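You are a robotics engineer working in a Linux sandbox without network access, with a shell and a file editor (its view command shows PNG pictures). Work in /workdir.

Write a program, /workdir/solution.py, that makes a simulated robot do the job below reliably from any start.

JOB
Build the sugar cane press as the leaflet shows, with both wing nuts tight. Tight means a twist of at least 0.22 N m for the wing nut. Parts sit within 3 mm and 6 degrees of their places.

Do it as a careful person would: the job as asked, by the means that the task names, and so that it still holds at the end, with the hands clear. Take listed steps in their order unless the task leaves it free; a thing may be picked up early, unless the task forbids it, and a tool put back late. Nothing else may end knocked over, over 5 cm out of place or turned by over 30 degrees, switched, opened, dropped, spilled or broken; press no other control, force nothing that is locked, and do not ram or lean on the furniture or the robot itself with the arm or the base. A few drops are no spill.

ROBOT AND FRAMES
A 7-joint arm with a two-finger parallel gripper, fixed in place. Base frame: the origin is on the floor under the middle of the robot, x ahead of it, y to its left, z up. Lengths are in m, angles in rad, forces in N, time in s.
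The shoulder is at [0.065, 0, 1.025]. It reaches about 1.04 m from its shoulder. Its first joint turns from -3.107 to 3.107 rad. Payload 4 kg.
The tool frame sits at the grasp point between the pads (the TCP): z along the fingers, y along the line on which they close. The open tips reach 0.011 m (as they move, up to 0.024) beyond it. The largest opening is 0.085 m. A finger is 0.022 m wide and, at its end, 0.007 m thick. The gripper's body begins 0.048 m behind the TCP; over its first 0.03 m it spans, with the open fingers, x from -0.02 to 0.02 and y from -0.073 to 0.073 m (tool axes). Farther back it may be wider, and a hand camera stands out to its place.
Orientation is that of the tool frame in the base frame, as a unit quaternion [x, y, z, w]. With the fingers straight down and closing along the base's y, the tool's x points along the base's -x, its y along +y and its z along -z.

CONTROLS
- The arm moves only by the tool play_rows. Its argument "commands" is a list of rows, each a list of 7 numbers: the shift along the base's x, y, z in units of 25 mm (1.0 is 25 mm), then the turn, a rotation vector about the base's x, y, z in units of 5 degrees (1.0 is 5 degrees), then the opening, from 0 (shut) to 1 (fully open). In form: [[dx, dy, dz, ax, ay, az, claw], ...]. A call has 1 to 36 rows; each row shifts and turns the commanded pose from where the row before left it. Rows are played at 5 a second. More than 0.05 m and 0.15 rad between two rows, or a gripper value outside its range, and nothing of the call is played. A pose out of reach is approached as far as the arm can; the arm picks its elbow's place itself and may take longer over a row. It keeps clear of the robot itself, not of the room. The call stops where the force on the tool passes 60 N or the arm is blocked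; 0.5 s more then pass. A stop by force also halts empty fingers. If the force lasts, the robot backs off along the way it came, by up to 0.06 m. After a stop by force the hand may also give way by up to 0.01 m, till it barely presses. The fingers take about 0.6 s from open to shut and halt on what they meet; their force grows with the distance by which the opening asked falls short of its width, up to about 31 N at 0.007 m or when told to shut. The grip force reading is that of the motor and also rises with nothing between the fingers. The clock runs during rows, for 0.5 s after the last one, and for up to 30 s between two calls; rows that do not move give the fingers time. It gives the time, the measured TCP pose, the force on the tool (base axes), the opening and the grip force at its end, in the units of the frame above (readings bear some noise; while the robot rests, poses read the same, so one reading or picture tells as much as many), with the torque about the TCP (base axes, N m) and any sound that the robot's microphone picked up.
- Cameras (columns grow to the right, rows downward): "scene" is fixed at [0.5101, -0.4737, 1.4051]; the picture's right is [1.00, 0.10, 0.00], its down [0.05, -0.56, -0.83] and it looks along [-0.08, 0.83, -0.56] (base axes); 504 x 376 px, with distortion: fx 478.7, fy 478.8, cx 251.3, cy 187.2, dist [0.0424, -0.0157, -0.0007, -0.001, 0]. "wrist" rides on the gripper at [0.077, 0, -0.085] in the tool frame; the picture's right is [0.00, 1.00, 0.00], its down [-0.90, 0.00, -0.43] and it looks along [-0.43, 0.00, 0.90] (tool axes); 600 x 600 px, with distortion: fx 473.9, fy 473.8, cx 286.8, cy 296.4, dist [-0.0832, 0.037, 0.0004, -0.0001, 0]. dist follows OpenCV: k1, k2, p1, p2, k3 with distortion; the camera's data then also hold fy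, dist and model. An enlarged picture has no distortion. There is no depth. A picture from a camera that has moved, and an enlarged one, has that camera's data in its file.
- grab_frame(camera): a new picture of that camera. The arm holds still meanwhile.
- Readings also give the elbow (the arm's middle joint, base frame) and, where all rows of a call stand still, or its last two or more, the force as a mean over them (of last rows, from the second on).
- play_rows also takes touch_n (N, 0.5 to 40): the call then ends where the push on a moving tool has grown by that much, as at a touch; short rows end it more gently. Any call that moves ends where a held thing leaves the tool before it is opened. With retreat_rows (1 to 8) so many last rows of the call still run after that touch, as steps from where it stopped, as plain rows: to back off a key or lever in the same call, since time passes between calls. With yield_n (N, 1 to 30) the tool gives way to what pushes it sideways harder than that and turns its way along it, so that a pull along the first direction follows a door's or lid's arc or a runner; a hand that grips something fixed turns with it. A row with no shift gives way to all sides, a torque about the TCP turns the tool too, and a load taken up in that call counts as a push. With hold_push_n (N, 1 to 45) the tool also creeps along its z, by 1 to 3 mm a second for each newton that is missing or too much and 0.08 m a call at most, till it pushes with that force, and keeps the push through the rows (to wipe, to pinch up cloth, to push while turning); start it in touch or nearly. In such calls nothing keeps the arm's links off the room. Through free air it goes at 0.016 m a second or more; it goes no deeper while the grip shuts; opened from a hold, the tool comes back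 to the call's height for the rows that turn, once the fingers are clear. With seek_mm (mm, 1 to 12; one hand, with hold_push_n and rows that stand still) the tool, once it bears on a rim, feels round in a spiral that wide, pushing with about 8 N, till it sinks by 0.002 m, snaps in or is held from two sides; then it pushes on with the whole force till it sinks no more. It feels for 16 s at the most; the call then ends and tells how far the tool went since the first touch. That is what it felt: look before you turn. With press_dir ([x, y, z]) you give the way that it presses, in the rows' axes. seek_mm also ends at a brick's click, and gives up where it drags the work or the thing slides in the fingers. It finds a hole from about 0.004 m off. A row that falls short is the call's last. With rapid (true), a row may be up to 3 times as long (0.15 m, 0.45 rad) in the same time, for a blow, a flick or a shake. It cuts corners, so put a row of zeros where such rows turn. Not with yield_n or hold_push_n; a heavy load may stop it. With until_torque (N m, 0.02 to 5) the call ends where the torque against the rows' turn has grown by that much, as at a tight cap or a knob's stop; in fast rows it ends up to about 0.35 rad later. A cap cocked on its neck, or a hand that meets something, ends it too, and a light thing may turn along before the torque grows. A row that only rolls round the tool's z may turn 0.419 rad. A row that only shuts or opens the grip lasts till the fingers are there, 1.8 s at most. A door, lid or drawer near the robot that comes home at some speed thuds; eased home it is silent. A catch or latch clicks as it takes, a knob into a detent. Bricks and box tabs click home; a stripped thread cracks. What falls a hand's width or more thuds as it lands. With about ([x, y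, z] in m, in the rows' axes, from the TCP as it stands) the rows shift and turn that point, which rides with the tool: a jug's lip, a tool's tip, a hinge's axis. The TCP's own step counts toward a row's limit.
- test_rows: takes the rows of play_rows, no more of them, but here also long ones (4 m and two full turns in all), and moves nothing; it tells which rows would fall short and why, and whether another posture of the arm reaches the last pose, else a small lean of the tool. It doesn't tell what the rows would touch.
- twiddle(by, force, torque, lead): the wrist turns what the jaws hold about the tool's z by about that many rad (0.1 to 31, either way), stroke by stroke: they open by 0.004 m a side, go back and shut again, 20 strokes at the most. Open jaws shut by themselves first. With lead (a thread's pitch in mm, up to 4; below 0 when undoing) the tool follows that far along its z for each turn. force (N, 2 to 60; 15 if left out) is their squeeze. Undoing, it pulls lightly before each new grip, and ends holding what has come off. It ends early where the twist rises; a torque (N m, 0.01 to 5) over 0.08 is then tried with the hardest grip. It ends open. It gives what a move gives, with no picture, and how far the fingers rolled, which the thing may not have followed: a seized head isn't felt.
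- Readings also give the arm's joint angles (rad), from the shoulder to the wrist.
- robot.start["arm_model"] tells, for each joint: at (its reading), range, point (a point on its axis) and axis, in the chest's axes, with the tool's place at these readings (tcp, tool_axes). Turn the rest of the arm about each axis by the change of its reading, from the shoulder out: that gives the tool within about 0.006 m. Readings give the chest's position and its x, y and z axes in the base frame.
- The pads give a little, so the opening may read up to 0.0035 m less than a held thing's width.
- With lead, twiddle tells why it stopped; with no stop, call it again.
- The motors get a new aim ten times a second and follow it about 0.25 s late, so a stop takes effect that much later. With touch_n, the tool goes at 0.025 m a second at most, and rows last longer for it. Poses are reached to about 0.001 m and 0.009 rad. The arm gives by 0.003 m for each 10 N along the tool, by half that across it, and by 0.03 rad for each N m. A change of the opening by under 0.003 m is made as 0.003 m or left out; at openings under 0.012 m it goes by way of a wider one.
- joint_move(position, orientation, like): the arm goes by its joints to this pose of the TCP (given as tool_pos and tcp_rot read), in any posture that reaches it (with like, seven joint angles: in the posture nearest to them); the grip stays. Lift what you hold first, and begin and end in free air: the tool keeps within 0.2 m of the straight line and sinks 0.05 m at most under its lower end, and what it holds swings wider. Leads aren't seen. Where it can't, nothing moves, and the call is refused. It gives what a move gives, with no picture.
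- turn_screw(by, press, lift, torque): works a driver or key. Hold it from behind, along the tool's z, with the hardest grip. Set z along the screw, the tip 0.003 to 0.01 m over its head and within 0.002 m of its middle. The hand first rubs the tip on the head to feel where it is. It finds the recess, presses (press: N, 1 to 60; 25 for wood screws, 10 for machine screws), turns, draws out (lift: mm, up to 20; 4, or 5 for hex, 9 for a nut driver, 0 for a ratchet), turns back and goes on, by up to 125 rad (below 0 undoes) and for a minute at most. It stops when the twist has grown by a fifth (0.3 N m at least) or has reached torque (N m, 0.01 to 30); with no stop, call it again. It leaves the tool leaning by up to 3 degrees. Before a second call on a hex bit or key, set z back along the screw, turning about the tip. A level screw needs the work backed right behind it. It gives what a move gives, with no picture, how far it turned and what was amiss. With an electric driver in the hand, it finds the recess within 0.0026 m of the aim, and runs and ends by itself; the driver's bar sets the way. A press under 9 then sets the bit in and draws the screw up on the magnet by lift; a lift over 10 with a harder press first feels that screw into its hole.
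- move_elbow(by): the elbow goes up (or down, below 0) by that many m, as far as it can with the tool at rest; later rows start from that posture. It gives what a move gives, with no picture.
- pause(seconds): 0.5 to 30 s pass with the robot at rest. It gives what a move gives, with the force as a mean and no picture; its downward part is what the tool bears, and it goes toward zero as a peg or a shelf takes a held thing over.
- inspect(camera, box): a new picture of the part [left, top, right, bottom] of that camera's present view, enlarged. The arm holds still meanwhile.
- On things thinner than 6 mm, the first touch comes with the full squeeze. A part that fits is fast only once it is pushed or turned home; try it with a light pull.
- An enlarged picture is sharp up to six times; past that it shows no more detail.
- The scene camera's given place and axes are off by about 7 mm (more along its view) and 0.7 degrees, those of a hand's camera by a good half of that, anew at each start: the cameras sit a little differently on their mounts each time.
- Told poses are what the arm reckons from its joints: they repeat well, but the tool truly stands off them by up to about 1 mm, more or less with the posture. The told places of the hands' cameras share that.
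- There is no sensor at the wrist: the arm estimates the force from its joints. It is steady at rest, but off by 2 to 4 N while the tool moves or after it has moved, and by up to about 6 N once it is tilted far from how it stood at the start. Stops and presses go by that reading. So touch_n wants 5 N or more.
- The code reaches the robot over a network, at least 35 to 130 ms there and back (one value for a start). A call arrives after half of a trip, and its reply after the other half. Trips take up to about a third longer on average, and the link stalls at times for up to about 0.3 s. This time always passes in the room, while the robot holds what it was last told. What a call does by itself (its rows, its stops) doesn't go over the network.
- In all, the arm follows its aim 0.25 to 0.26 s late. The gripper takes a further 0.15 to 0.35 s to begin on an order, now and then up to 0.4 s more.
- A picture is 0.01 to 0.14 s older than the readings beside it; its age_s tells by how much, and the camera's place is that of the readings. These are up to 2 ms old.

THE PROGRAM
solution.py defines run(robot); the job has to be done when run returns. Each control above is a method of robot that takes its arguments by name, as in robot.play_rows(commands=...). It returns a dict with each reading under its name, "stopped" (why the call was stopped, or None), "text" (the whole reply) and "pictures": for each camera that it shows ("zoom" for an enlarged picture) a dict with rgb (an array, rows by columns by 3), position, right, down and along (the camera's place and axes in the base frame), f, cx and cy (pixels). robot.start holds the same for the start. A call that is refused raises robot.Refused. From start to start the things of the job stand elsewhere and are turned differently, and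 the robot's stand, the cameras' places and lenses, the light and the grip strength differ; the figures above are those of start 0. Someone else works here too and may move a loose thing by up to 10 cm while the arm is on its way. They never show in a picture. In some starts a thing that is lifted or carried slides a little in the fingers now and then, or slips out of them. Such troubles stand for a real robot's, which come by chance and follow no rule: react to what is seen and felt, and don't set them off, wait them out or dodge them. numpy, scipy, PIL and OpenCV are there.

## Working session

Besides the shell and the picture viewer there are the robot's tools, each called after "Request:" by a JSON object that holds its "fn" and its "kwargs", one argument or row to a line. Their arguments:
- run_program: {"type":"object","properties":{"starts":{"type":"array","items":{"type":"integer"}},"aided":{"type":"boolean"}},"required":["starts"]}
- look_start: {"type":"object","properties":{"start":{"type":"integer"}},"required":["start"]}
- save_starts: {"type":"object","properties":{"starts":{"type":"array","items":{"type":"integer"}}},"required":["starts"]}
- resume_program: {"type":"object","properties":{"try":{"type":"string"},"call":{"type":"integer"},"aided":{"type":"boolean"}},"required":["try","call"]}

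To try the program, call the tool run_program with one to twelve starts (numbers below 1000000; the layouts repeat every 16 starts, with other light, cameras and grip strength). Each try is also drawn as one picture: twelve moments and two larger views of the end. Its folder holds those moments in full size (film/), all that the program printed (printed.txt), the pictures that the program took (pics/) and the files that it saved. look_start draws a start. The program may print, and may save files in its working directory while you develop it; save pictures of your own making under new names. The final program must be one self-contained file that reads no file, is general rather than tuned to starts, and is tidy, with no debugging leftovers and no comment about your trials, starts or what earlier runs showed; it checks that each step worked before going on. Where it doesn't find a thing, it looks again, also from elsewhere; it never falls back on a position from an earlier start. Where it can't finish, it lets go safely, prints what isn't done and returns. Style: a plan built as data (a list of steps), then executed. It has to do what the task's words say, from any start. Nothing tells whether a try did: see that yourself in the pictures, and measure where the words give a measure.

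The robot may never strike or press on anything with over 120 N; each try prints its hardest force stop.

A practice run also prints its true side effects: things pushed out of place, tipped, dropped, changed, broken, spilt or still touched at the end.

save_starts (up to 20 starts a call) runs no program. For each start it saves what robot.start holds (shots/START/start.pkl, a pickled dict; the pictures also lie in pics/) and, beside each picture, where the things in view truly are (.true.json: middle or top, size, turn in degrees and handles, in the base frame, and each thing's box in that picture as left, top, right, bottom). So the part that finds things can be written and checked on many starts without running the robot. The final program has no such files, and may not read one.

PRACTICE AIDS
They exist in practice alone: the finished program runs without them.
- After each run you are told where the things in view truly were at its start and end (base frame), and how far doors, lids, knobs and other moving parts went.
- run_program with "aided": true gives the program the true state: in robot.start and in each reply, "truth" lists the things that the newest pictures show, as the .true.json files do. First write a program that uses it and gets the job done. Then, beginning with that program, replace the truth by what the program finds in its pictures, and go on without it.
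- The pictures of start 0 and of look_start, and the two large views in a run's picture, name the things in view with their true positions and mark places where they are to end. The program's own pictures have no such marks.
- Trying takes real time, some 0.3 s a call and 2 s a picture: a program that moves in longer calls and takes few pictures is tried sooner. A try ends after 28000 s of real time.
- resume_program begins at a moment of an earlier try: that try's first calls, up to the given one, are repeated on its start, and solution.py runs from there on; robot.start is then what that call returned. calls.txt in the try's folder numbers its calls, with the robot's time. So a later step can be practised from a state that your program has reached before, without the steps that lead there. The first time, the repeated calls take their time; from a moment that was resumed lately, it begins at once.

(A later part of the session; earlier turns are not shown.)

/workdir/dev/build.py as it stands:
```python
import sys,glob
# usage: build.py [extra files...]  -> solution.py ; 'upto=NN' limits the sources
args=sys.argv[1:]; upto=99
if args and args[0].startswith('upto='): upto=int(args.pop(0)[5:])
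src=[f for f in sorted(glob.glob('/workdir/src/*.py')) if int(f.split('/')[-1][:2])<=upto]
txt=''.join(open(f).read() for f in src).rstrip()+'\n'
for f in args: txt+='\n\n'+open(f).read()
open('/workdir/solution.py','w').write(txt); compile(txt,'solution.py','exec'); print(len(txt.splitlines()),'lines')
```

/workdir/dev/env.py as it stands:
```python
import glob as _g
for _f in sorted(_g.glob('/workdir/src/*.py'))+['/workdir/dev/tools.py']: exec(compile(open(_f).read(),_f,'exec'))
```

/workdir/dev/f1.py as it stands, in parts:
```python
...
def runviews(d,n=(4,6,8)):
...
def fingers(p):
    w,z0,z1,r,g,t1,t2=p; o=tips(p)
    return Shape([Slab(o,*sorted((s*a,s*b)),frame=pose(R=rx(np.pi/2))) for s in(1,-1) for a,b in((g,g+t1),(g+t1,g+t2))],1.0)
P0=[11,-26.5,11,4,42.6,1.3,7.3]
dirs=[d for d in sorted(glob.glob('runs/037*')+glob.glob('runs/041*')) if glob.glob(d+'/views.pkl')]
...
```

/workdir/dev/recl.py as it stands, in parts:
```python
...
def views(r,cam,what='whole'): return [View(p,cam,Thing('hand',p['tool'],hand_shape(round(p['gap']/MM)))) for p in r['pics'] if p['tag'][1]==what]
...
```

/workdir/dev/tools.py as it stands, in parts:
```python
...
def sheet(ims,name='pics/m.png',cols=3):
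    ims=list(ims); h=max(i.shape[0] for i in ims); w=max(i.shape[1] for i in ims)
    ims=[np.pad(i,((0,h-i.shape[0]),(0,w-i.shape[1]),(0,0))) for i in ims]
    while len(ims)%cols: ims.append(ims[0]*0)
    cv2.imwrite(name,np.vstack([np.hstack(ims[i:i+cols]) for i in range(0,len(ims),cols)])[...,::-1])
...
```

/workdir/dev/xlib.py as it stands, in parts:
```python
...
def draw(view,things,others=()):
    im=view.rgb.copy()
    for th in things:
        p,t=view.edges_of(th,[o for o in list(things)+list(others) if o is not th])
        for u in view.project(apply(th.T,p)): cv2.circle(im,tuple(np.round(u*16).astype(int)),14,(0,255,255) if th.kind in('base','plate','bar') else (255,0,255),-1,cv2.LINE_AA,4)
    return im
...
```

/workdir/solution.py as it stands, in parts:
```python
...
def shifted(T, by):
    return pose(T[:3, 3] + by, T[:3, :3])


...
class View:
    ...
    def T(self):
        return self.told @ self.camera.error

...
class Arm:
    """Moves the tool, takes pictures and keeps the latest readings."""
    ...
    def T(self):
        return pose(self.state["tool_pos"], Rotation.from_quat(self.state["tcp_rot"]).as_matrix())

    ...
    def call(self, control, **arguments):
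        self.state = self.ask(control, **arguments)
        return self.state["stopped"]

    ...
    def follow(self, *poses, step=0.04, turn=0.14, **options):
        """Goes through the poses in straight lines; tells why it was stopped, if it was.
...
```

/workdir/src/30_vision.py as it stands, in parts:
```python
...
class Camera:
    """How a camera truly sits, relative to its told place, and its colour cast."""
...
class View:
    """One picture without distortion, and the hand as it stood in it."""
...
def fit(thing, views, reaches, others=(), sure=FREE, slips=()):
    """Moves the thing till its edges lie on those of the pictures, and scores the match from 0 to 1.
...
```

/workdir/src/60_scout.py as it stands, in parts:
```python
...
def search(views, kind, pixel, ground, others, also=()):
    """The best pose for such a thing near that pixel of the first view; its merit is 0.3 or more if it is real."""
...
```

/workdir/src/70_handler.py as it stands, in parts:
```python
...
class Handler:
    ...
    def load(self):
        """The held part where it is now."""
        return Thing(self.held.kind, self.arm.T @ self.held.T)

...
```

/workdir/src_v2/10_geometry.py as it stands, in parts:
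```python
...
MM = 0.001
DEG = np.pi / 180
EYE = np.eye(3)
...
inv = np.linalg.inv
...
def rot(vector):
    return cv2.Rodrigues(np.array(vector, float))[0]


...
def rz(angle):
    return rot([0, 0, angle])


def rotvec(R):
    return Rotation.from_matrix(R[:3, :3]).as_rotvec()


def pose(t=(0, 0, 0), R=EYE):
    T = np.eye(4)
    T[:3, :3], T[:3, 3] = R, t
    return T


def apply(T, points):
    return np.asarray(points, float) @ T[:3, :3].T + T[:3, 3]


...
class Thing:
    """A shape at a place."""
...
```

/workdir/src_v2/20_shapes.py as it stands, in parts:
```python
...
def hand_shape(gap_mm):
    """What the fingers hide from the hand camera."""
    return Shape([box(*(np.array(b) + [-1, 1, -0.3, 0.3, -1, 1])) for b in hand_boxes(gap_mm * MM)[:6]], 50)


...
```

View /workdir/pics/m.png

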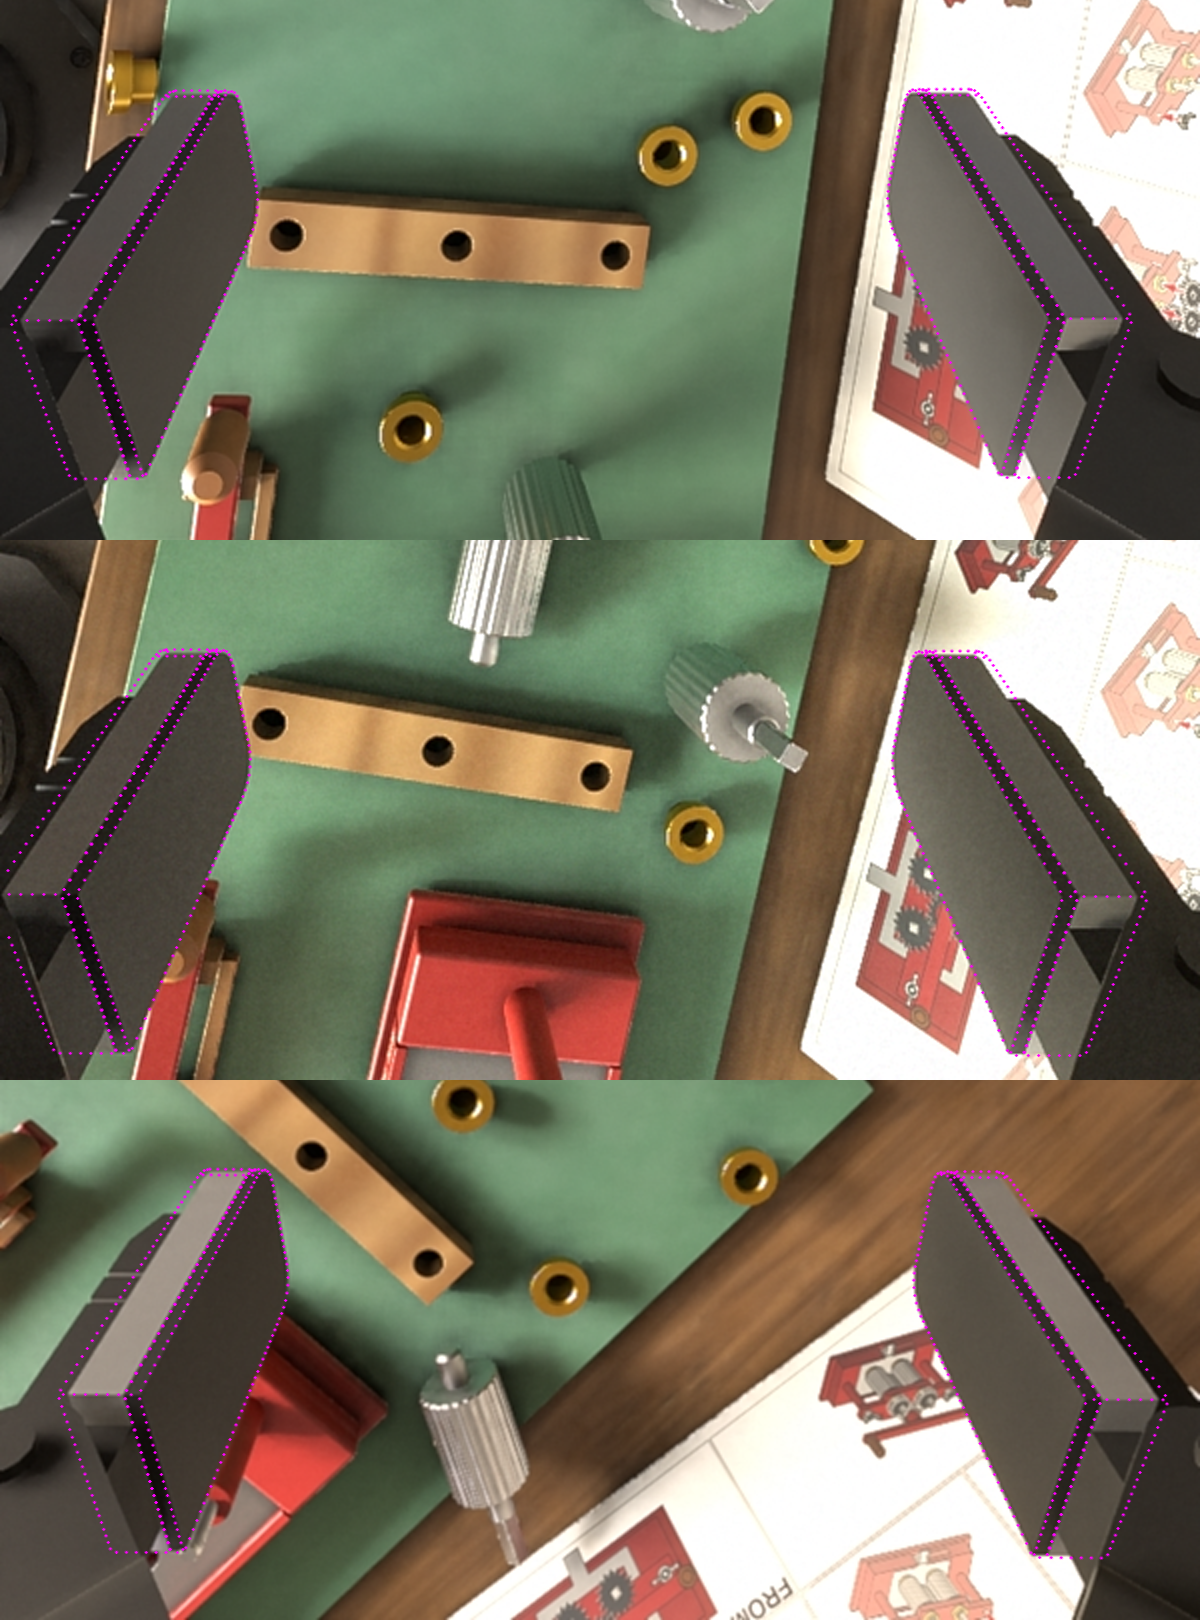

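```bash
cd /workdir && cat > dev/f2.py <<'E'
exec(open('dev/f1.py').read().split("if __name__")[0])
for d in dirs[:4]:
    vs=pickle.load(open(d+'/views.pkl','rb')); M=np.array([np.r_[(inv(T)@told)[:3,3]*1000,rotvec(inv(T)@told@inv(inv(vs[0][4])@vs[0][3]))/DEG] for c,f,ce,told,T,gap in vs]); print(M.mean(0),M.std(0))
data=[]
for d in dirs[::2]:
    ps,err,gap,mount=runviews(d); cam=Camera(); V=[View(p,cam) for p in ps[:3]]
    data.append((V,fit(Thing('f',pose(),fingers(P0)),V,(8,4,2,1),sure=(.02,.02,.02,.01,.01,.01)).T,mount@err@inv(mount)))
def ev(p):
    sh=fingers(p); r=[fit(Thing('f',T,sh),V,(1,0.6),sure=(.02,.02,.02,.01,.01,.01)) for V,T,C in data]
    return np.mean([t.score for t in r]),np.mean([(C@t.T)[:3,3] for t,(V,T,C) in zip(r,data)],0)*1000
p=np.array(P0,float); p[6]=6.6; best=ev(p); print(p,best)
for st in (0.4,0.2,0.1):
    for i in (6,5,3,1,4):
        for s in(1,-1):
            while True:
                q=p.copy(); q[i]+=s*st*(3 if i==3 else 1); e=ev(q)
                if e[0]>best[0]: p,best=q,e
                else: break
    print(p,best,flush=True)
E
export OMP_NUM_THREADS=1 OPENBLAS_NUM_THREADS=1; time python3 dev/f2.py
```

```text
[ 77.2431  -0.3924 -85.5109  -0.0148  -0.0532   0.0653] [0.5619 0.5112 0.4642 0.0754 0.069  0.0543]
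[ 76.6524   0.3821 -85.6603  -0.0265   0.1538   0.0359] [0.468  0.4926 0.3899 0.0954 0.083  0.0604]
[ 76.464    0.0494 -85.4067   0.0046  -0.0377   0.0024] [0.3682 0.4427 0.3798 0.0848 0.0777 0.0649]
[ 77.2743  -0.1176 -85.5818  -0.0219   0.031   -0.0804] [0.6361 0.6264 0.5175 0.0968 0.0978 0.0678]
[ 11.  -26.5  11.    4.   42.6   1.3   6.6] (np.float64(0.6870410826784401), array([ 0.6293,  0.1977, -1.4733]))
[ 11.  -26.5  11.    5.2  42.6   1.7   6.6] (np.float64(0.7113264862960689), array([ 0.4184,  0.1936, -1.1233]))
[ 11.  -26.3  11.    4.6  42.6   1.5   6.6] (np.float64(0.7416581687004473), array([ 0.5261,  0.1919, -1.4844]))
[ 11.  -26.4  11.    4.6  42.7   1.5   6.6] (np.float64(0.7430591763662429), array([ 0.3699,  0.1911, -1.2601]))
real	0m11.359s
user	0m11.143s
sys	0m0.252s
```

```bash
cd /workdir && cp solution.py dev/solution_before.py && cat > dev/t8.py <<'E'
def run(robot):
    np.set_printoptions(precision=2,suppress=True,linewidth=200)
    a=Arm(robot); M0=a.mount
    def rep(tag):
        r=robot.inspect(camera='wrist',box=[0,0,600,600]); told=View(r['pictures']['zoom'],a.camera).told
        M=inv(a.T)@told; print(tag,'T',a.T[:3,3]*1000,'cam',told[:3,3]*1000,'mount',M[:3,3]*1000,rotvec(M@inv(M0))/DEG,[k for k in r if k not in('text','pictures')][:6], r.get('tool_pos'))
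    rep('start')
    T0=a.T
    for i,d in enumerate(([0.03,0,0],[0.06,0,0],[0.06,0.001,0],[0.06,0.002,0],[0.06,0.003,0],[0.15,0,0.02],[0.15,0.03,0.02])):
        a.follow(shifted(T0,d)); rep(f'move{i}')
        a.call('pause',seconds=1); rep('  pause')
        a.call('play_rows',commands=[[0,0,0,0,0,0,1]]); rep('  still')
E
python3 dev/build.py dev/t8.py
```

```text
1932 lines
```

Request:
{"fn": "run_program", "kwargs": {
  "starts": [0]
}}

```text
start 0: the program ran to its end; ended at 25 s after 43 calls; force stops 0; side effects: none; picture: runs/042_start0/film.png
truly, at the start (base frame, m): red press base middle [0.524, 0.402, 0.817], turned 48.0 degrees; brass bush middle [0.332, 0.282, 0.762], turned 78.0 degrees; brass bush middle [0.189, 0.421, 0.762], turned -93.0 degrees; fluted roller middle [0.42, 0.485, 0.816], turned -53.0 degrees; iron gear middle [0.622, 0.109, 0.758], turned -36.0 degrees; brass bush middle [0.133, 0.46, 0.753], turned -37.0 degrees; brass bush middle [0.348, 0.458, 0.762], turned 68.0 degrees; fluted roller middle [0.144, 0.701, 0.816], turned 113.0 degrees; iron gear middle [0.479, 0.148, 0.758], turned -176.0 degrees; brass bush middle [0.344, 0.689, 0.762], turned -135.0 degrees; brass bush middle [0.325, 0.638, 0.762], turned -142.0 degrees; fluted roller middle [0.254, 0.696, 0.816], turned -87.0 degrees; iron gear middle [0.557, 0.222, 0.758], turned 59.0 degrees; red top plate middle [0.718, 0.293, 0.766], turned -45.0 degrees; turning bar middle [0.364, 0.322, 0.787], turned -45.0 degrees; wing nut middle [0.535, 0.097, 0.76], turned 89.0 degrees
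truly, at the end (base frame, m): red press base middle [0.524, 0.402, 0.817], turned 48.0 degrees; brass bush middle [0.332, 0.282, 0.762], turned 78.0 degrees; brass bush middle [0.189, 0.421, 0.762], turned -93.0 degrees; fluted roller middle [0.42, 0.485, 0.816], turned -53.0 degrees; iron gear middle [0.622, 0.109, 0.758], turned -36.0 degrees; brass bush middle [0.133, 0.46, 0.753], turned -37.0 degrees; brass bush middle [0.348, 0.458, 0.762], turned 68.0 degrees; fluted roller middle [0.144, 0.701, 0.816], turned 113.0 degrees; iron gear middle [0.479, 0.148, 0.758], turned -176.0 degrees; brass bush middle [0.344, 0.689, 0.762], turned -135.0 degrees; brass bush middle [0.325, 0.638, 0.762], turned -142.0 degrees; fluted roller middle [0.254, 0.696, 0.816], turned -87.0 degrees; iron gear middle [0.557, 0.222, 0.758], turned 59.0 degrees; red top plate middle [0.718, 0.293, 0.766], turned -45.0 degrees; turning bar middle [0.364, 0.322, 0.787], turned -45.0 degrees; wing nut middle [0.535, 0.097, 0.76], turned 89.0 degrees
stopped', '0.95 times; it has an f, cx and cy of its own'] None
  pause T [ 124.9  372.  1070.1] cam [  48.4  371.3 1155.4] mount [ 76.5   -0.68 -85.3 ] [-0.    0.11 -0.01] ['stopped', '0.95 times; it has an f, cx and cy of its own'] None
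  still T [ 124.9  372.  1070.1] cam [  48.4  371.3 1155.4] mount [ 76.5   -0.68 -85.3 ] [-0.    0.11 -0.01] ['stopped', '0.95 times; it has an f, cx and cy of its own'] None
move3 T [ 126.2  371.7 1069. ] cam [  49.6  371.4 1154.4] mount [ 76.77  -0.28 -85.25] [ 0.02 -0.    0.  ] ['stopped', '0.95 times; it has an f, cx and cy of its own'] None
  pause T [ 126.1  371.8 1069. ] cam [  49.5  371.4 1154.5] mount [ 76.6   -0.38 -85.5 ] [0.01 0.1  0.  ] ['stopped', '0.95 times; it has an f, cx and cy of its own'] None
  still T [ 126.1  371.8 1069. ] cam [  49.5  371.4 1154.5] mount [ 76.6   -0.38 -85.5 ] [0.01 0.1  0.  ] ['stopped', '0.95 times; it has an f, cx and cy of its own'] None
move4 T [ 124.7  374.5 1070.4] cam [  49.1  373.9 1156.5] mount [ 76.29  -0.58 -85.49] [ 0.01  0.13 -0.01] ['stopped', '0.95 times; it has an f, cx and cy of its own'] None
  pause T [ 124.6  374.5 1070.4] cam [  49.1  373.9 1156.5] mount [ 76.19  -0.58 -85.49] [-0.    0.14  0.  ] ['stopped', '0.95 times; it has an f, cx and cy of its own'] None
  still T [ 124.6  374.5 1070.4] cam [  49.1  373.9 1156.5] mount [ 76.19  -0.58 -85.49] [-0.    0.14  0.  ] ['stopped', '0.95 times; it has an f, cx and cy of its own'] None
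move5 T [ 216.   371.  1088.9] cam [ 140.   370.1 1174.9] mount [ 76.68  -0.88 -85.39] [-0.11 -0.07  0.01] ['stopped', '0.95 times; it has an f, cx and cy of its own'] None
  pause T [ 215.5  370.9 1089.2] cam [ 139.   370.3 1174.7] mount [ 76.84  -0.41 -85.2 ] [-0.01  0.   -0.05] ['stopped', '0.95 times; it has an f, cx and cy of its own'] None
  still T [ 215.5  370.9 1089.2] cam [ 139.   370.3 1174.7] mount [ 76.84  -0.41 -85.2 ] [-0.01  0.   -0.05] ['stopped', '0.95 times; it has an f, cx and cy of its own'] None
move6 T [ 214.9  400.8 1089.2] cam [ 138.7  400.8 1174.6] mount [ 76.37  -0.66 -85.25] [-0.09  0.08 -0.03] ['stopped', '0.95 times; it has an f, cx and cy of its own'] None
  pause T [ 215.1  400.5 1089.3] cam [ 138.7  400.3 1175.1] mount [ 76.57  -0.52 -85.65] [ 0.    0.06 -0.  ] ['stopped', '0.95 times; it has an f, cx and cy of its own'] None
  still T [ 215.2  400.6 1089.3] cam [ 138.7  400.3 1175.1] mount [ 76.67  -0.62 -85.65] [ 0.    0.06 -0.01] ['stopped', '0.95 times; it has an f, cx and cy of its own'] None
```

```bash
cd /workdir && cut -c1-110 runs/042_start0/printed.txt
```

```text
start T [  65.2  370.8 1069.7] cam [ -11.2  370.3 1155.4] mount [ 76.57  -0.48 -85.55] [0.   0.02 0.02] ['stop
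move0 T [  95.8  370.5 1069.8] cam [  19.5  369.8 1155.3] mount [ 76.47  -0.68 -85.35] [-0.01  0.07  0.01] ['s
  pause T [  95.1  370.5 1069.7] cam [  18.5  369.9 1155.4] mount [ 76.77  -0.58 -85.55] [ 0.   -0.01 -0.01] [
  still T [  95.1  370.5 1069.7] cam [  18.6  369.9 1155.3] mount [ 76.67  -0.58 -85.45] [ 0.01 -0.01 -0.01] [
move1 T [ 125.6  371.1 1069.9] cam [  49.1  370.5 1156. ] mount [ 76.67  -0.58 -85.95] [-0.01  0.06  0.01] ['s
  pause T [ 125.1  371.1 1069.8] cam [  48.5  370.3 1155.6] mount [ 76.6   -0.78 -85.8 ] [-0.02  0.1  -0.02] [
  still T [ 125.1  371.1 1069.8] cam [  48.5  370.3 1155.5] mount [ 76.6   -0.78 -85.7 ] [-0.01  0.1  -0.01] [
move2 T [ 124.9  372.  1070.1] cam [  48.4  371.3 1155.4] mount [ 76.5   -0.68 -85.3 ] [ 0.    0.11 -0.01] ['s
  pause T [ 124.9  372.  1070.1] cam [  48.4  371.3 1155.4] mount [ 76.5   -0.68 -85.3 ] [-0.    0.11 -0.01] [
  still T [ 124.9  372.  1070.1] cam [  48.4  371.3 1155.4] mount [ 76.5   -0.68 -85.3 ] [-0.    0.11 -0.01] [
move3 T [ 126.2  371.7 1069. ] cam [  49.6  371.4 1154.4] mount [ 76.77  -0.28 -85.25] [ 0.02 -0.    0.  ] ['s
  pause T [ 126.1  371.8 1069. ] cam [  49.5  371.4 1154.5] mount [ 76.6   -0.38 -85.5 ] [0.01 0.1  0.  ] ['st
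  still T [ 126.1  371.8 1069. ] cam [  49.5  371.4 1154.5] mount [ 76.6   -0.38 -85.5 ] [0.01 0.1  0.  ] ['st
move4 T [ 124.7  374.5 1070.4] cam [  49.1  373.9 1156.5] mount [ 76.29  -0.58 -85.49] [ 0.01  0.13 -0.01] ['s
  pause T [ 124.6  374.5 1070.4] cam [  49.1  373.9 1156.5] mount [ 76.19  -0.58 -85.49] [-0.    0.14  0.  ] [
  still T [ 124.6  374.5 1070.4] cam [  49.1  373.9 1156.5] mount [ 76.19  -0.58 -85.49] [-0.    0.14  0.  ] [
move5 T [ 216.   371.  1088.9] cam [ 140.   370.1 1174.9] mount [ 76.68  -0.88 -85.39] [-0.11 -0.07  0.01] ['s
  pause T [ 215.5  370.9 1089.2] cam [ 139.   370.3 1174.7] mount [ 76.84  -0.41 -85.2 ] [-0.01  0.   -0.05] [
  still T [ 215.5  370.9 1089.2] cam [ 139.   370.3 1174.7] mount [ 76.84  -0.41 -85.2 ] [-0.01  0.   -0.05] [
move6 T [ 214.9  400.8 1089.2] cam [ 138.7  400.8 1174.6] mount [ 76.37  -0.66 -85.25] [-0.09  0.08 -0.03] ['s
  pause T [ 215.1  400.5 1089.3] cam [ 138.7  400.3 1175.1] mount [ 76.57  -0.52 -85.65] [ 0.    0.06 -0.  ] [
  still T [ 215.2  400.6 1089.3] cam [ 138.7  400.3 1175.1] mount [ 76.67  -0.62 -85.65] [ 0.    0.06 -0.01] [
```

Request:
{"fn": "save_starts", "kwargs": {
  "starts": [32,33,34,35,36,37,38,39,40,41,42,43,44,45,46,47]
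}}

```text
shots/32: start.pkl, pics/000_scene.true.json, pics/000_wrist.true.json
shots/33: start.pkl, pics/000_scene.true.json, pics/000_wrist.true.json
shots/34: start.pkl, pics/000_scene.true.json, pics/000_wrist.true.json
shots/35: start.pkl, pics/000_scene.true.json, pics/000_wrist.true.json
shots/36: start.pkl, pics/000_scene.true.json, pics/000_wrist.true.json
shots/37: start.pkl, pics/000_scene.true.json, pics/000_wrist.true.json
shots/38: start.pkl, pics/000_scene.true.json, pics/000_wrist.true.json
shots/39: start.pkl, pics/000_scene.true.json, pics/000_wrist.true.json
shots/40: start.pkl, pics/000_scene.true.json, pics/000_wrist.true.json
shots/41: start.pkl, pics/000_scene.true.json, pics/000_wrist.true.json
shots/42: start.pkl, pics/000_scene.true.json, pics/000_wrist.true.json
shots/43: start.pkl, pics/000_scene.true.json, pics/000_wrist.true.json
shots/44: start.pkl, pics/000_scene.true.json, pics/000_wrist.true.json
shots/45: start.pkl, pics/000_scene.true.json, pics/000_wrist.true.json
shots/46: start.pkl, pics/000_scene.true.json, pics/000_wrist.true.json
shots/47: start.pkl, pics/000_scene.true.json, pics/000_wrist.true.json
```

```bash
cd /workdir && for s in 35 37 38 39 40 42 43 44 45 46 47; do python3 - <<E
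import re,numpy as np
L=open('runs/041_start$s/printed.txt').read().splitlines()
v=[np.array(re.search(r'shift \[(.*?)\]',L[i])[1].split(),float) for i in range(1,len(L)) if ' load ' in L[i] and 'guarded8' in L[i-1]]
print($s,len(v),np.round(np.median(v,0),1))
E
done
```

```text
35 18 [ 0.1  0.2 -0.4]
37 26 [ 0.   0.  -0.3]
38 20 [ 0.1  0.2 -0.2]
39 30 [-0.1 -0.2 -0.3]
40 20 [ 0.4  0.7 -0. ]
42 24 [ 0.2  0.  -0.1]
43 37 [ 0.7  1.5 -2.7]
44 14 [ 0.2  0.1 -0.2]
45 20 [ 0.1  0.5 -0.3]
46 20 [ 0.2  0.4 -0.2]
47 17 [ 0.   0.3 -0.4]
```

```bash
cd /workdir && python3 -c "
import json
j=json.load(open('shots/43/pics/000_scene.true.json'))
j=j if isinstance(j,list) else list(j.values())
print(str(j)[:900])"
cat > dev/f3.py <<'E'
exec(open('dev/f1.py').read().split("if __name__")[0])
PF=[11,-26.4,11,4.6,42.7,1.5,6.6]; FS=fingers(PF)
def allviews(d,upto=26):
    vs=pickle.load(open(d+'/views.pkl','rb')); fs=sorted(glob.glob(d+'/pics/0[0-9][0-9]_zoom.json')); out=[]
    nb=int(re.search(r'c(\d+)\] bearings',open(d+'/printed.txt').read())[1])
    for (c,f,ce,told,T,gap),fn in zip(vs,fs):
        if c>nb: break
        j=json.load(open(fn)); assert abs(j['f']-f)<0.2
        out.append((dict(rgb=cv2.imread(fn[:-4]+'png')[...,::-1].copy(),f=f,cx=ce[0],cy=ce[1],position=told[:3,3],right=told[:3,0],down=told[:3,1],along=told[:3,2]),T))
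    return out
def true_base(d):
    j=json.load(open(f'shots/{d.split("start")[1]}/pics/000_scene.true.json')); j=j if isinstance(j,list) else j['things']
    return [t for t in j if t['name']=='red press base'][0]
for d in dirs:
    ps=allviews(d); cam=Camera(); txt=open(d+'/printed.txt').read()
    m=re.search(r'bearings base \[(.*?)\] yaw (\S+)',txt); B=pose(np.array(m[1].split(),float)*MM,rz(float(m[2])*DEG))
    far=[View(p,cam,Thing('hand',T,hand_shape(85))) for p,T in ps[-5:] if p['f']>p['cx']*0+480 or True]
    mount=np.mean([inv(T)@View(p,cam).told for p,T in ps],0)
    near=[View(p,cam) for p,T in ps[:-5]]
    for v in near: v.told=mount
    F=fit(Thing('f',pose(),FS),near,(8,4,2,1,0.6),sure=(.02,.02,.02,.01,.01,.01))
    th=Thing('base',B); marks=apply(pose(th.shape.middle),th.shape.radius/2*np.r_[EYE[:2],-EYE[:2]]); tm=0.06*np.r_[EYE[:2],-EYE[:2]]
    seen=[(v.told,inv(v.T)@fit(Thing('base',B),[v],(14,7,3,1.5)).T) for v in far]
    out=f'{d[-2:]} {F.score:.2f}'
    for wf,ws in ((0,1e6),(1/0.3e-3,1e6),(1/0.3e-3,1/0.01)):
        def mis(x):
            e=pose(x[:3],rot(x[3:6])); T=B@pose(x[6:9],rz(x[9]))
            g=[(apply(told@e,(1+x[10])*apply(own,marks))-apply(T,marks)).ravel()/MM for told,own in seen]
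            return np.concatenate(g+[x[:3]/5e-3,x[3:6]/(0.3*DEG),wf*(apply(mount@e@inv(mount)@F.T,tm)-tm).ravel(),[ws*x[10]]])
        r=least_squares(mis,np.zeros(11),loss='soft_l1',x_scale=0.01); x=r.x; T=B@pose(x[6:9],rz(x[9]))
        tb=true_base(d); c=np.array(tb.get('centre') or tb.get('middle'))
        cm=apply(T,th.shape.middle)
        out+=f' | c{r.cost:.1f} s{x[10]*100:.2f} {np.round((cm-c)*1000,1)} r{np.round(x[3:6]/DEG,2)}'
    print(out,flush=True)
E
export OMP_NUM_THREADS=1 OPENBLAS_NUM_THREADS=1; time python3 dev/f3.py
```

```text
[0.0, [{'name': 'red press base', 'centre': [0.4, 0.361, 0.817], 'size': [0.25, 0.144, 0.131], 'yaw': -44.0, 'tilt': 0, 'foot_top_z': [0.752, 0.883], 'box': [210, 118, 262, 188]}, {'name': 'brass bush', 'centre': [0.149, 0.696, 0.762], 'size': [0.03, 0.03, 0.02], 'yaw': -171.0, 'tilt': 0, 'foot_top_z': [0.752, 0.771], 'box': [172, 244, 183, 255]}, {'name': 'brass bush', 'centre': [0.191, 0.534, 0.762], 'size': [0.03, 0.03, 0.02], 'yaw': 78.0, 'tilt': 0, 'foot_top_z': [0.752, 0.771], 'box': [219, 212, 228, 222]}, {'name': 'fluted roller', 'centre': [0.068, 0.413, 0.816], 'size': [0.042, 0.042, 0.128], 'yaw': -107.0, 'tilt': 0, 'foot_top_z': [0.752, 0.88], 'box': [273, 199, 288, 232]}, {'name': 'iron gear', 'centre': [0.606, 0.14, 0.758], 'size': [0.049, 0.049, 0.012], 'yaw': -158.0, 'tilt': 0, 'foot_top_z': [0.752, 0.764], 'box': [256, 115, 267, 124]}, {'name': 'brass bush', 'centre': [0.
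32 0.74 | c1.2 s-0.00 [-0.4  0.5  3.9] r[-0.2  -0.14  0.1 ] | c1.9 s-0.00 [-0.2  0.6  3.1] r[-0.17 -0.13  0.1 ] | c1.5 s-0.15 [-0.3  0.5  3.5] r[-0.21 -0.13  0.1 ]
33 0.76 | c6.5 s-0.00 [0.  0.2 1.9] r[-0.23 -0.27 -0.07] | c6.8 s-0.00 [-0.   0.2  2.2] r[-0.26 -0.31 -0.02] | c6.8 s-0.02 [-0.   0.1  2.2] r[-0.27 -0.31 -0.02]
34 0.77 | c3.5 s-0.00 [-0.7 -0.7  2.7] r[-0.24  0.03  0.38] | c3.9 s-0.00 [-0.7 -0.7  2.9] r[-0.19 -0.05  0.47] | c3.9 s-0.02 [-0.7 -0.8  2.9] r[-0.2  -0.05  0.47]
36 0.72 | c3.3 s-0.00 [-0.1  0.5  3.8] r[ 0.16 -0.01  0.01] | c5.3 s-0.00 [0.  0.7 2.8] r[ 0.43 -0.02  0.04] | c4.1 s-0.25 [-0.   0.6  3.6] r[ 0.36 -0.02  0.05]
35 0.75 | c23.8 s0.00 [ 1.  -0.3  5.4] r[-0.17 -0.11 -0.02] | c30.1 s-0.00 [1.2 0.4 2.3] r[-0.24 -0.03  0.09] | c27.6 s-0.41 [1.2 0.3 3.5] r[-0.32 -0.04  0.06]
37 0.77 | c2.3 s-0.00 [ 0.5 -0.4  3.4] r[-0.2   0.04 -0.07] | c2.9 s-0.00 [ 0.7 -0.3  2.6] r[-0.29  0.01 -0.1 ] | c2.7 s-0.11 [ 0.6 -0.4  3. ] r[-0.32  0.01 -0.1 ]
38 0.76 | c2.1 s0.00 [-0.2  1.2  3. ] r[ 0.01 -0.12 -0.17] | c2.9 s-0.00 [-0.   1.2  2.3] r[ 0.1  -0.13 -0.23] | c2.7 s-0.10 [-0.1  1.2  2.6] r[ 0.08 -0.13 -0.22]
39 0.77 | c4.0 s-0.00 [-0.3  0.6  3.8] r[-0.17 -0.02  0.22] | c5.1 s-0.00 [-0.   0.7  2.7] r[-0.14 -0.02  0.23] | c4.3 s-0.20 [-0.1  0.6  3.3] r[-0.19 -0.03  0.24]
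40 0.76 | c3.8 s-0.00 [-0.5 -0.1  4.2] r[ 0.06 -0.01 -0.03] | c7.8 s-0.00 [-0.1 -0.   2.3] r[ 0.3   0.05 -0.03] | c5.4 s-0.36 [-0.3 -0.1  3.4] r[ 0.2   0.04 -0.02]
41 0.75 | c2.3 s-0.00 [-1.2  0.1  4.1] r[ 0.01 -0.09  0.13] | c4.3 s-0.00 [-1.1  0.3  2.8] r[ 0.14 -0.19  0.17] | c3.3 s-0.22 [-1.2  0.3  3.4] r[ 0.09 -0.2   0.14]
42 0.71 | c3.8 s0.00 [-0.9 -0.7  4.1] r[0.05 0.04 0.28] | c5.2 s-0.00 [-0.6 -0.6  2.8] r[0.04 0.06 0.27] | c4.7 s-0.15 [-0.7 -0.6  3.2] r[0.   0.05 0.28]
43 0.75 | c38.5 s0.00 [1.6 1.6 2. ] r[ 0.02 -0.4   0.05] | c40.9 s0.00 [1.4 1.5 2.2] r[-0.08 -0.11 -0.01] | c40.6 s0.18 [1.5 1.6 1.7] r[-0.04 -0.07  0.01]
44 0.71 | c3.9 s-0.00 [ 0.  -0.7  4. ] r[-0.14  0.12 -0.16] | c6.5 s-0.00 [ 0.2 -0.4  2.3] r[-0.2   0.14 -0.13] | c5.1 s-0.27 [ 0.1 -0.4  3.1] r[-0.26  0.12 -0.15]
45 0.76 | c4.2 s0.00 [-0.8 -1.2  4.4] r[-0.18 -0.15 -0.11] | c6.6 s-0.00 [-0.4 -1.1  2.8] r[-0.25 -0.04 -0.12] | c6.1 s-0.17 [-0.5 -1.2  3.3] r[-0.29 -0.04 -0.11]
46 0.76 | c3.2 s-0.00 [ 0.1 -0.4  3.5] r[0.07 0.03 0.01] | c3.9 s-0.00 [ 0.2 -0.4  2.9] r[ 0.13  0.15 -0.04] | c3.7 s-0.11 [ 0.1 -0.4  3.2] r[ 0.11  0.14 -0.04]
47 0.73 | c3.1 s-0.00 [-0.5 -0.   4.5] r[-0.17  0.02 -0.02] | c6.0 s-0.00 [-0.2  0.2  3.2] r[-0.21  0.09 -0.19] | c4.4 s-0.29 [-0.3  0.1  4. ] r[-0.27  0.08 -0.23]
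real	0m10.804s
user	0m10.719s
sys	0m0.195s
```

```bash
cd /workdir && cat > dev/f4.py <<'E'
exec(open('dev/f3.py').read().split("for d in dirs:")[0])
ims=[]
for d in [d for d in dirs if d[-2:] in('35','43','33')]:
    ps=allviews(d); cam=Camera(); txt=open(d+'/printed.txt').read()
    m=re.search(r'bearings base \[(.*?)\] yaw (\S+)',txt); B=pose(np.array(m[1].split(),float)*MM,rz(float(m[2])*DEG))
    far=[View(p,cam,Thing('hand',T,hand_shape(85))) for p,T in ps[-5:]]
    for v in far:
        t=fit(Thing('base',B),[v],(14,7,3,1.5)); print(d[-2:],round(v.f),f'{t.score:.2f}',np.round((t.middle-Thing('base',B).middle)*1000,1),np.round(rotvec(t.T@inv(B))/DEG,2)); ims.append(cv2.resize(draw(v,[t]),(400,400)))
sheet(ims,cols=5)
E
export OMP_NUM_THREADS=1 OPENBLAS_NUM_THREADS=1; time python3 dev/f4.py
```

```text
33 616 0.62 [-0.6 -4.6  4.2] [-0.55  0.03 -0.01]
33 615 0.70 [ 0.6 -2.7  5.3] [-0.29 -0.28  0.11]
33 615 0.72 [ 1.2 -1.3  5.4] [-0.38 -0.41 -0.2 ]
33 616 0.68 [0.8 2.2 5.1] [ 0.7  -0.11 -0.  ]
33 615 0.63 [-5.   2.1  5.1] [0.09 0.52 0.36]
35 615 0.63 [ 4.7 -5.2  3.8] [-0.56 -0.12  0.05]
35 615 0.68 [4.3 2.2 5.1] [-0.   -0.56  0.09]
35 615 0.72 [-3.   2.4  6.2] [-0.03 -0.41  0.04]
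35 618 0.67 [-4.3  0.4  5. ] [0.75 0.07 0.13]
35 560 0.55 [-2.4 -5.3 -0.8] [ 0.08 -0.69 -0.05]
43 615 0.58 [-6.1 -0.8  0.5] [-0.48  0.43  0.39]
43 614 0.42 [-0.2 -1.   0. ] [-2.4   1.62 -0.04]
43 617 0.65 [ 2.4 -3.5  1.4] [-0.57 -0.32 -0.03]
43 618 0.65 [2.8 1.2 0.4] [ 0.82 -0.14  0.18]
43 562 0.51 [ 1.6  3.8 -2.6] [ 0.89 -0.99  0.34]
real	0m2.020s
user	0m1.917s
sys	0m0.121s
```

View /workdir/pics/m.png

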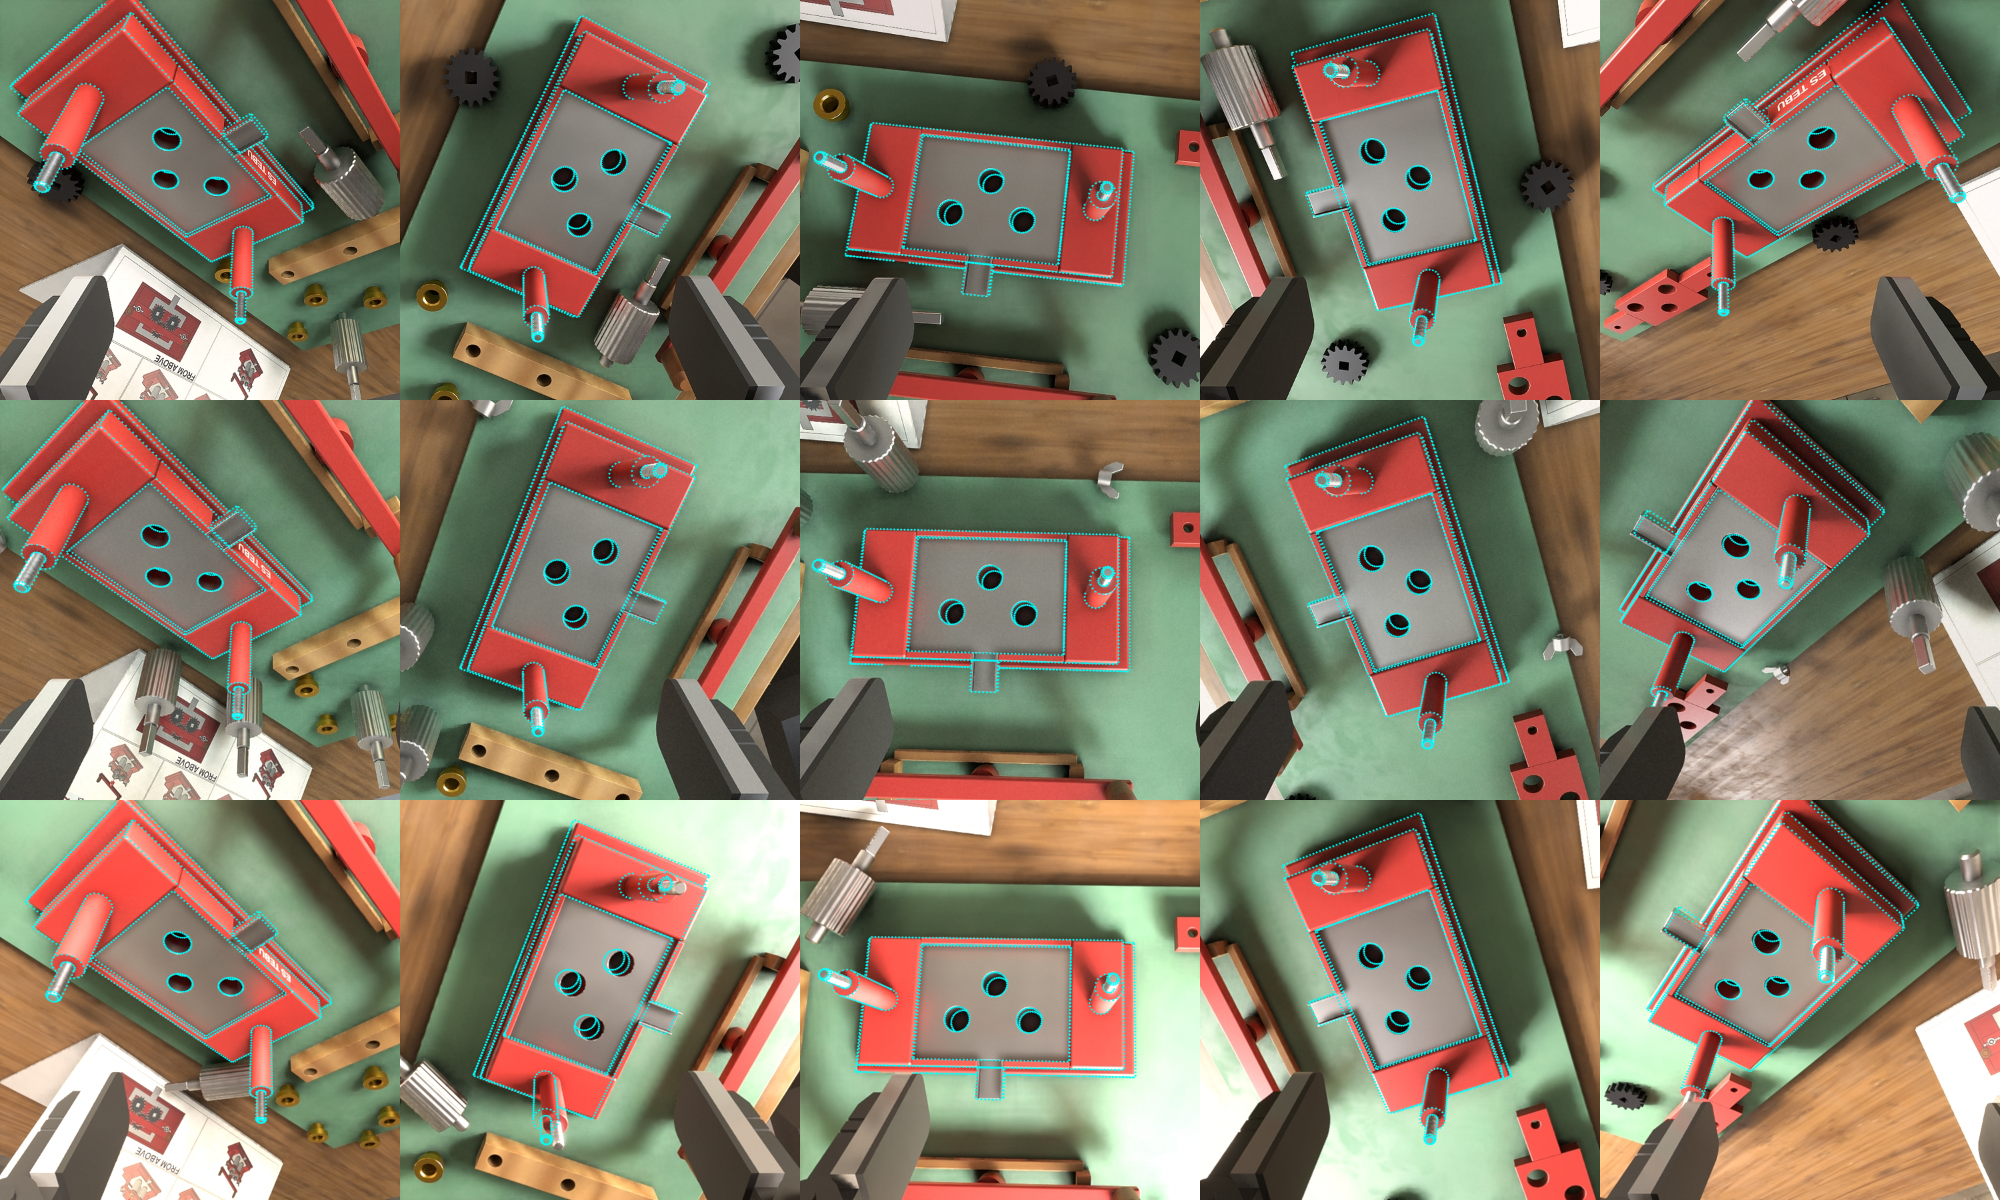

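```bash
cd /workdir && head -8 runs/041_start43/printed.txt | cut -c1-330; head -6 runs/041_start35/printed.txt | cut -c1-330; grep -h "call " runs/041_start*/printed.txt runs/037*/printed.txt | grep -v "stop: the torque\|stop: the twist\|thud" | sed -E 's/^\[[0-9]+s c[0-9]+\] *//' | cut -c1-260 | grep -v "torque" | head -50
```

```text
[13s c6]   scan +bar[-7, -106, 19]t0m0.55
[16s c8]   scan +plate[261, 122, 15]t0m0.70
[36s c20] bearings base [408.6 369.8 756.1] yaw -44.5 lean [0. 0.] cam [-1.5  0.1  0.5] [ 0.3 -3.8  0.6] front 0.201 leaflet ['[-216.3  249.8  -12. ] yaw -7.0 lean [ 0. -0.]']
[40s c35]   scan +bush[-415, 100, 10]t1m0.70 +bush[-271, 13, 10]t1m0.62 +bush[-369, 45, 10]t1m0.66 +bush[-236, 119, 10]t1m0.65 +bush[-347, 148, 10]t1m0.62 +bush[-244, -94, 10]t1m0.68 +roller[-528, -157, 9]t92m0.38 +roller[-146, 157, 21]t92m0.32 +roller[-274, -161, 64]t1m0.29
[49s c61]   scan +plate[273, 116, 14]t0m0.66 +bar[1, -114, 36]t0m0.54 +gear[254, -66, 6]t1m0.58
[60s c89]   scan +gear[304, 21, 6]t0m0.46 +gear[442, -14, 3]t23m0.41 +nut[381, -124, 9]t90m0.53
[80s c99]   study roller score 0.51 moved 3.1 tilt 91 [-172.   100.5   22.1] yaw 112.0 lean [-80.9  42.3]
[88s c111]   study roller score 0.53 moved 2.1 tilt 0 [-272.4 -160.1    0. ] yaw 119.8 lean [-0.2  0.2]
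[12s c6]   scan +bar[8, -117, 44]t0m0.62
[15s c8]   scan +plate[277, 117, 25]t0m0.76
[37s c20] bearings base [407.7 364.7 758.6] yaw -45.1 lean [0. 0.] cam [4.6 0.  5.4] [-2.2 -1.   1.4] front 0.201 leaflet ['[-296.9  213.4  -12. ] yaw -3.1 lean [0. 0.]']
[43s c35]   scan +bush[-249, 73, 10]t1m0.70 +bush[-404, -130, 10]t1m0.67 +bush[-351, 106, 10]t1m0.70 +bush[-412, 30, 10]t1m0.69 +bush[-335, -50, 10]t1m0.66 +bush[-392, -29, 10]t4m0.64 +roller[-192, 124, 64]t0m0.38 +roller[-312, 23, 64]t0m0.38
[51s c41]   scan +bar[-1, -115, 36]t0m0.63 +gear[213, -155, 6]t0m0.44 +nut[108, 168, 7]t83m0.42
[56s c47]   scan +plate[270, 116, 16]t0m0.75 +gear[311, -81, 9]t7m0.55 +gear[422, -13, 6]t1m0.50 +nut[305, -166, 9]t85m0.57 +nut[747, 335, 3]t90m0.24
call play_rows stop: stopped in row 11: the held thing left the tool; the commanded pose is now the measured on F [-1.1 -0.4 -1.1] gap 30.0 q3 0.80 
call play_rows stop: stopped in row 10: the held thing left the tool; the commanded pose is now the measured on F [-0.6  2.2 -2. ] gap 30.0 q3 0.52 
call play_rows stop: stopped in row 3: the held thing left the tool; the commanded pose is now the measured one F [ 1.4  0.8 -0.5] gap 0.0 q3 -0.03 
call play_rows stop: stopped in row 11: the held thing left the tool; the commanded pose is now the measured on F [0.8 0.7 0.7] gap 23.1 q3 0.71 
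call play_rows stop: stopped in row 3: the held thing left the tool; the commanded pose is now the measured one F [-0.5  0.9 -1.6] gap 0.0 q3 -0.19 
call play_rows stop: stopped in row 3: the held thing left the tool; the commanded pose is now the measured one F [-0.3 -0.2 -0.9] gap 0.0 q3 0.39 
call play_rows stop: stopped in row 3: the held thing left the tool; the commanded pose is now the measured one F [-0.7  0.5 -1. ] gap 18.7 q3 -0.14 
call play_rows stop: stopped in row 3: it sank and bears again, or is held from two sides; the commanded pose i F [-1.4 -2.   0.9] gap 29.9 q3 0.32 
call play_rows stop: stopped in row 20: the held thing left the tool; the commanded pose is now the measured on F [-0.7 -2.4  0.6] gap 0.0 q3 0.15 
call play_rows stop: stopped in row 3: the held thing left the tool; the commanded pose is now the measured one F [ 0.7 -0.4  0.7] gap 26.0 q3 -0.56 
call play_rows stop: stopped in row 11: the held thing left the tool; the commanded pose is now the measured on F [-0.4  1.3  0. ] gap 22.9 q3 0.63 
call play_rows stop: stopped in row 4: the held thing left the tool; the commanded pose is now the measured one F [ 0.1 -1.  -1.1] gap 1.1 q3 -0.13 
call play_rows stop: stopped in row 3: it sank and bears again, or is held from two sides; the commanded pose i F [ 0.3  0.6 -1.6] gap 18.0 q3 -0.13 
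call play_rows stop:  F [-0.1  0.4 -2.2] gap 85.2 q3 -0.86 ['out of reach, approached as far as the arm can: row 2 (row 2: joint 6 at its end (1 is at the shoulder); short by 0.006 m and 0.017 rad)']
call play_rows stop:  F [0.  1.6 1. ] gap 85.1 q3 -1.32 ["out of reach, approached as far as the arm can: row 2 (row 2: the arm would meet the robot's body; short by 0.01 m and 0.035 rad)"]
call play_rows stop:  F [0.2 2.1 0.5] gap 85.1 q3 -1.33 ["out of reach, approached as far as the arm can: row 4 (row 4: the arm would meet the robot's body; short by 0.013 m and 0.122 rad)"]
call play_rows stop:  F [0.5 1.2 0.4] gap 85.1 q3 -1.00 ["out of reach, approached as far as the arm can: row 5 (row 5: the arm would meet the robot's body; short by 0.006 m and 0.052 rad)"]
call play_rows stop:  F [ 1.8  1.3 -2.6] gap 85.3 q3 -1.22 ["out of reach, approached as far as the arm can: row 6 (row 6: the arm would meet the robot's body; short by 0.011 m and 0.0 rad)"]
call play_rows stop: stopped in row 3: the held thing left the tool; the commanded pose is now the measured one F [ 1.6 -2.  -2.6] gap 30.8 q3 0.17 
call play_rows stop:  F [ 2.2 -0.2  2.8] gap 52.7 q3 0.42 ['out of reach, approached as far as the arm can: row 11 (row 11: joint 6 at its end (1 is at the shoulder); short by 0.031 m and 0.035 rad)']
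call play_rows stop: stopped in row 11: the held thing left the tool; the commanded pose is now the measured on F [ 0.3 -0.3  0.8] gap 33.6 q3 0.78 
call play_rows stop: stopped in row 11: the held thing left the tool; the commanded pose is now the measured on F [-0.4 -0.5  0.2] gap 30.0 q3 0.80 
call joint_move stop:  F [ 1.8 -0.5 -1.6] gap 85.0 q3 -0.01 
call joint_move stop:  F [-0.2  1.7 -0.6] gap 85.0 q3 0.01 
call joint_move stop:  F [-1.2  1.  -2.8] gap 85.0 q3 0.00 
call joint_move stop:  F [-0.1  0.7 -0.2] gap 85.0 q3 -0.03 
call joint_move stop:  F [-0.8 -0.4 -3.2] gap 85.0 q3 -0.02 
call joint_move stop:  F [-1.9  1.4 -2.4] gap 85.0 q3 -0.01 
call joint_move stop:  F [-2.   0.3 -0.7] gap 85.0 q3 -0.00 
call joint_move stop:  F [-0.2 -0.1 -0.8] gap 85.0 q3 -0.04 
call joint_move stop:  F [-2.4 -0.2 -1.1] gap 85.0 q3 0.04 
call joint_move stop:  F [-0.9  1.1 -1. ] gap 85.0 q3 -0.02 
call joint_move stop:  F [-1.  -0.9  0.3] gap 85.0 q3 -0.06 
call joint_move stop:  F [-0.2  0.2  0.1] gap 85.0 q3 -0.01 
call joint_move stop:  F [-2.2 -0.2 -1.3] gap 85.0 q3 0.01 
call joint_move stop:  F [-1.4 -0.9 -0.3] gap 85.0 q3 -0.02 
call joint_move stop:  F [-0.1 -0.4 -3.2] gap 85.0 q3 -0.05 
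call joint_move stop:  F [-1.6 -0.8 -2.2] gap 84.6 q3 -0.02 
call joint_move stop:  F [-1.4 -0.7 -2.9] gap 84.6 q3 -0.01 
call joint_move stop:  F [-0.7 -0.5 -1.6] gap 84.6 q3 0.02 
call joint_move stop:  F [-1.1 -0.3 -0.7] gap 85.0 q3 -0.01 
call play_rows stop: stopped in row 6: the held thing left the tool; the commanded pose is now the measured one F [-2.3 -1.1 -1.9] gap 24.6 q3 0.16 
call play_rows stop: stopped in row 4: the held thing left the tool; the commanded pose is now the measured one F [-1.5  0.  -1.3] gap 29.6 q3 -0.00 
call play_rows stop: stopped in row 4: the held thing left the tool; the commanded pose is now the measured one F [-0.8  0.5 -1.9] gap 25.4 q3 0.16 
call joint_move stop:  F [-1.6 -1.1 -2.4] gap 85.0 q3 -0.00 
call joint_move stop:  F [0.5 0.3 0. ] gap 85.0 q3 -0.07 
call joint_move stop:  F [ 0.5  2.2 -0.5] gap 85.1 q3 -0.02 
call joint_move stop:  F [-2.4 -0.2 -0.2] gap 85.1 q3 -0.01 
call joint_move stop:  F [ 0.  -0.1 -0.7] gap 85.1 q3 -0.06 
call joint_move stop:  F [-0.8  0.9  0.1] gap 85.1 q3 -0.00 
```

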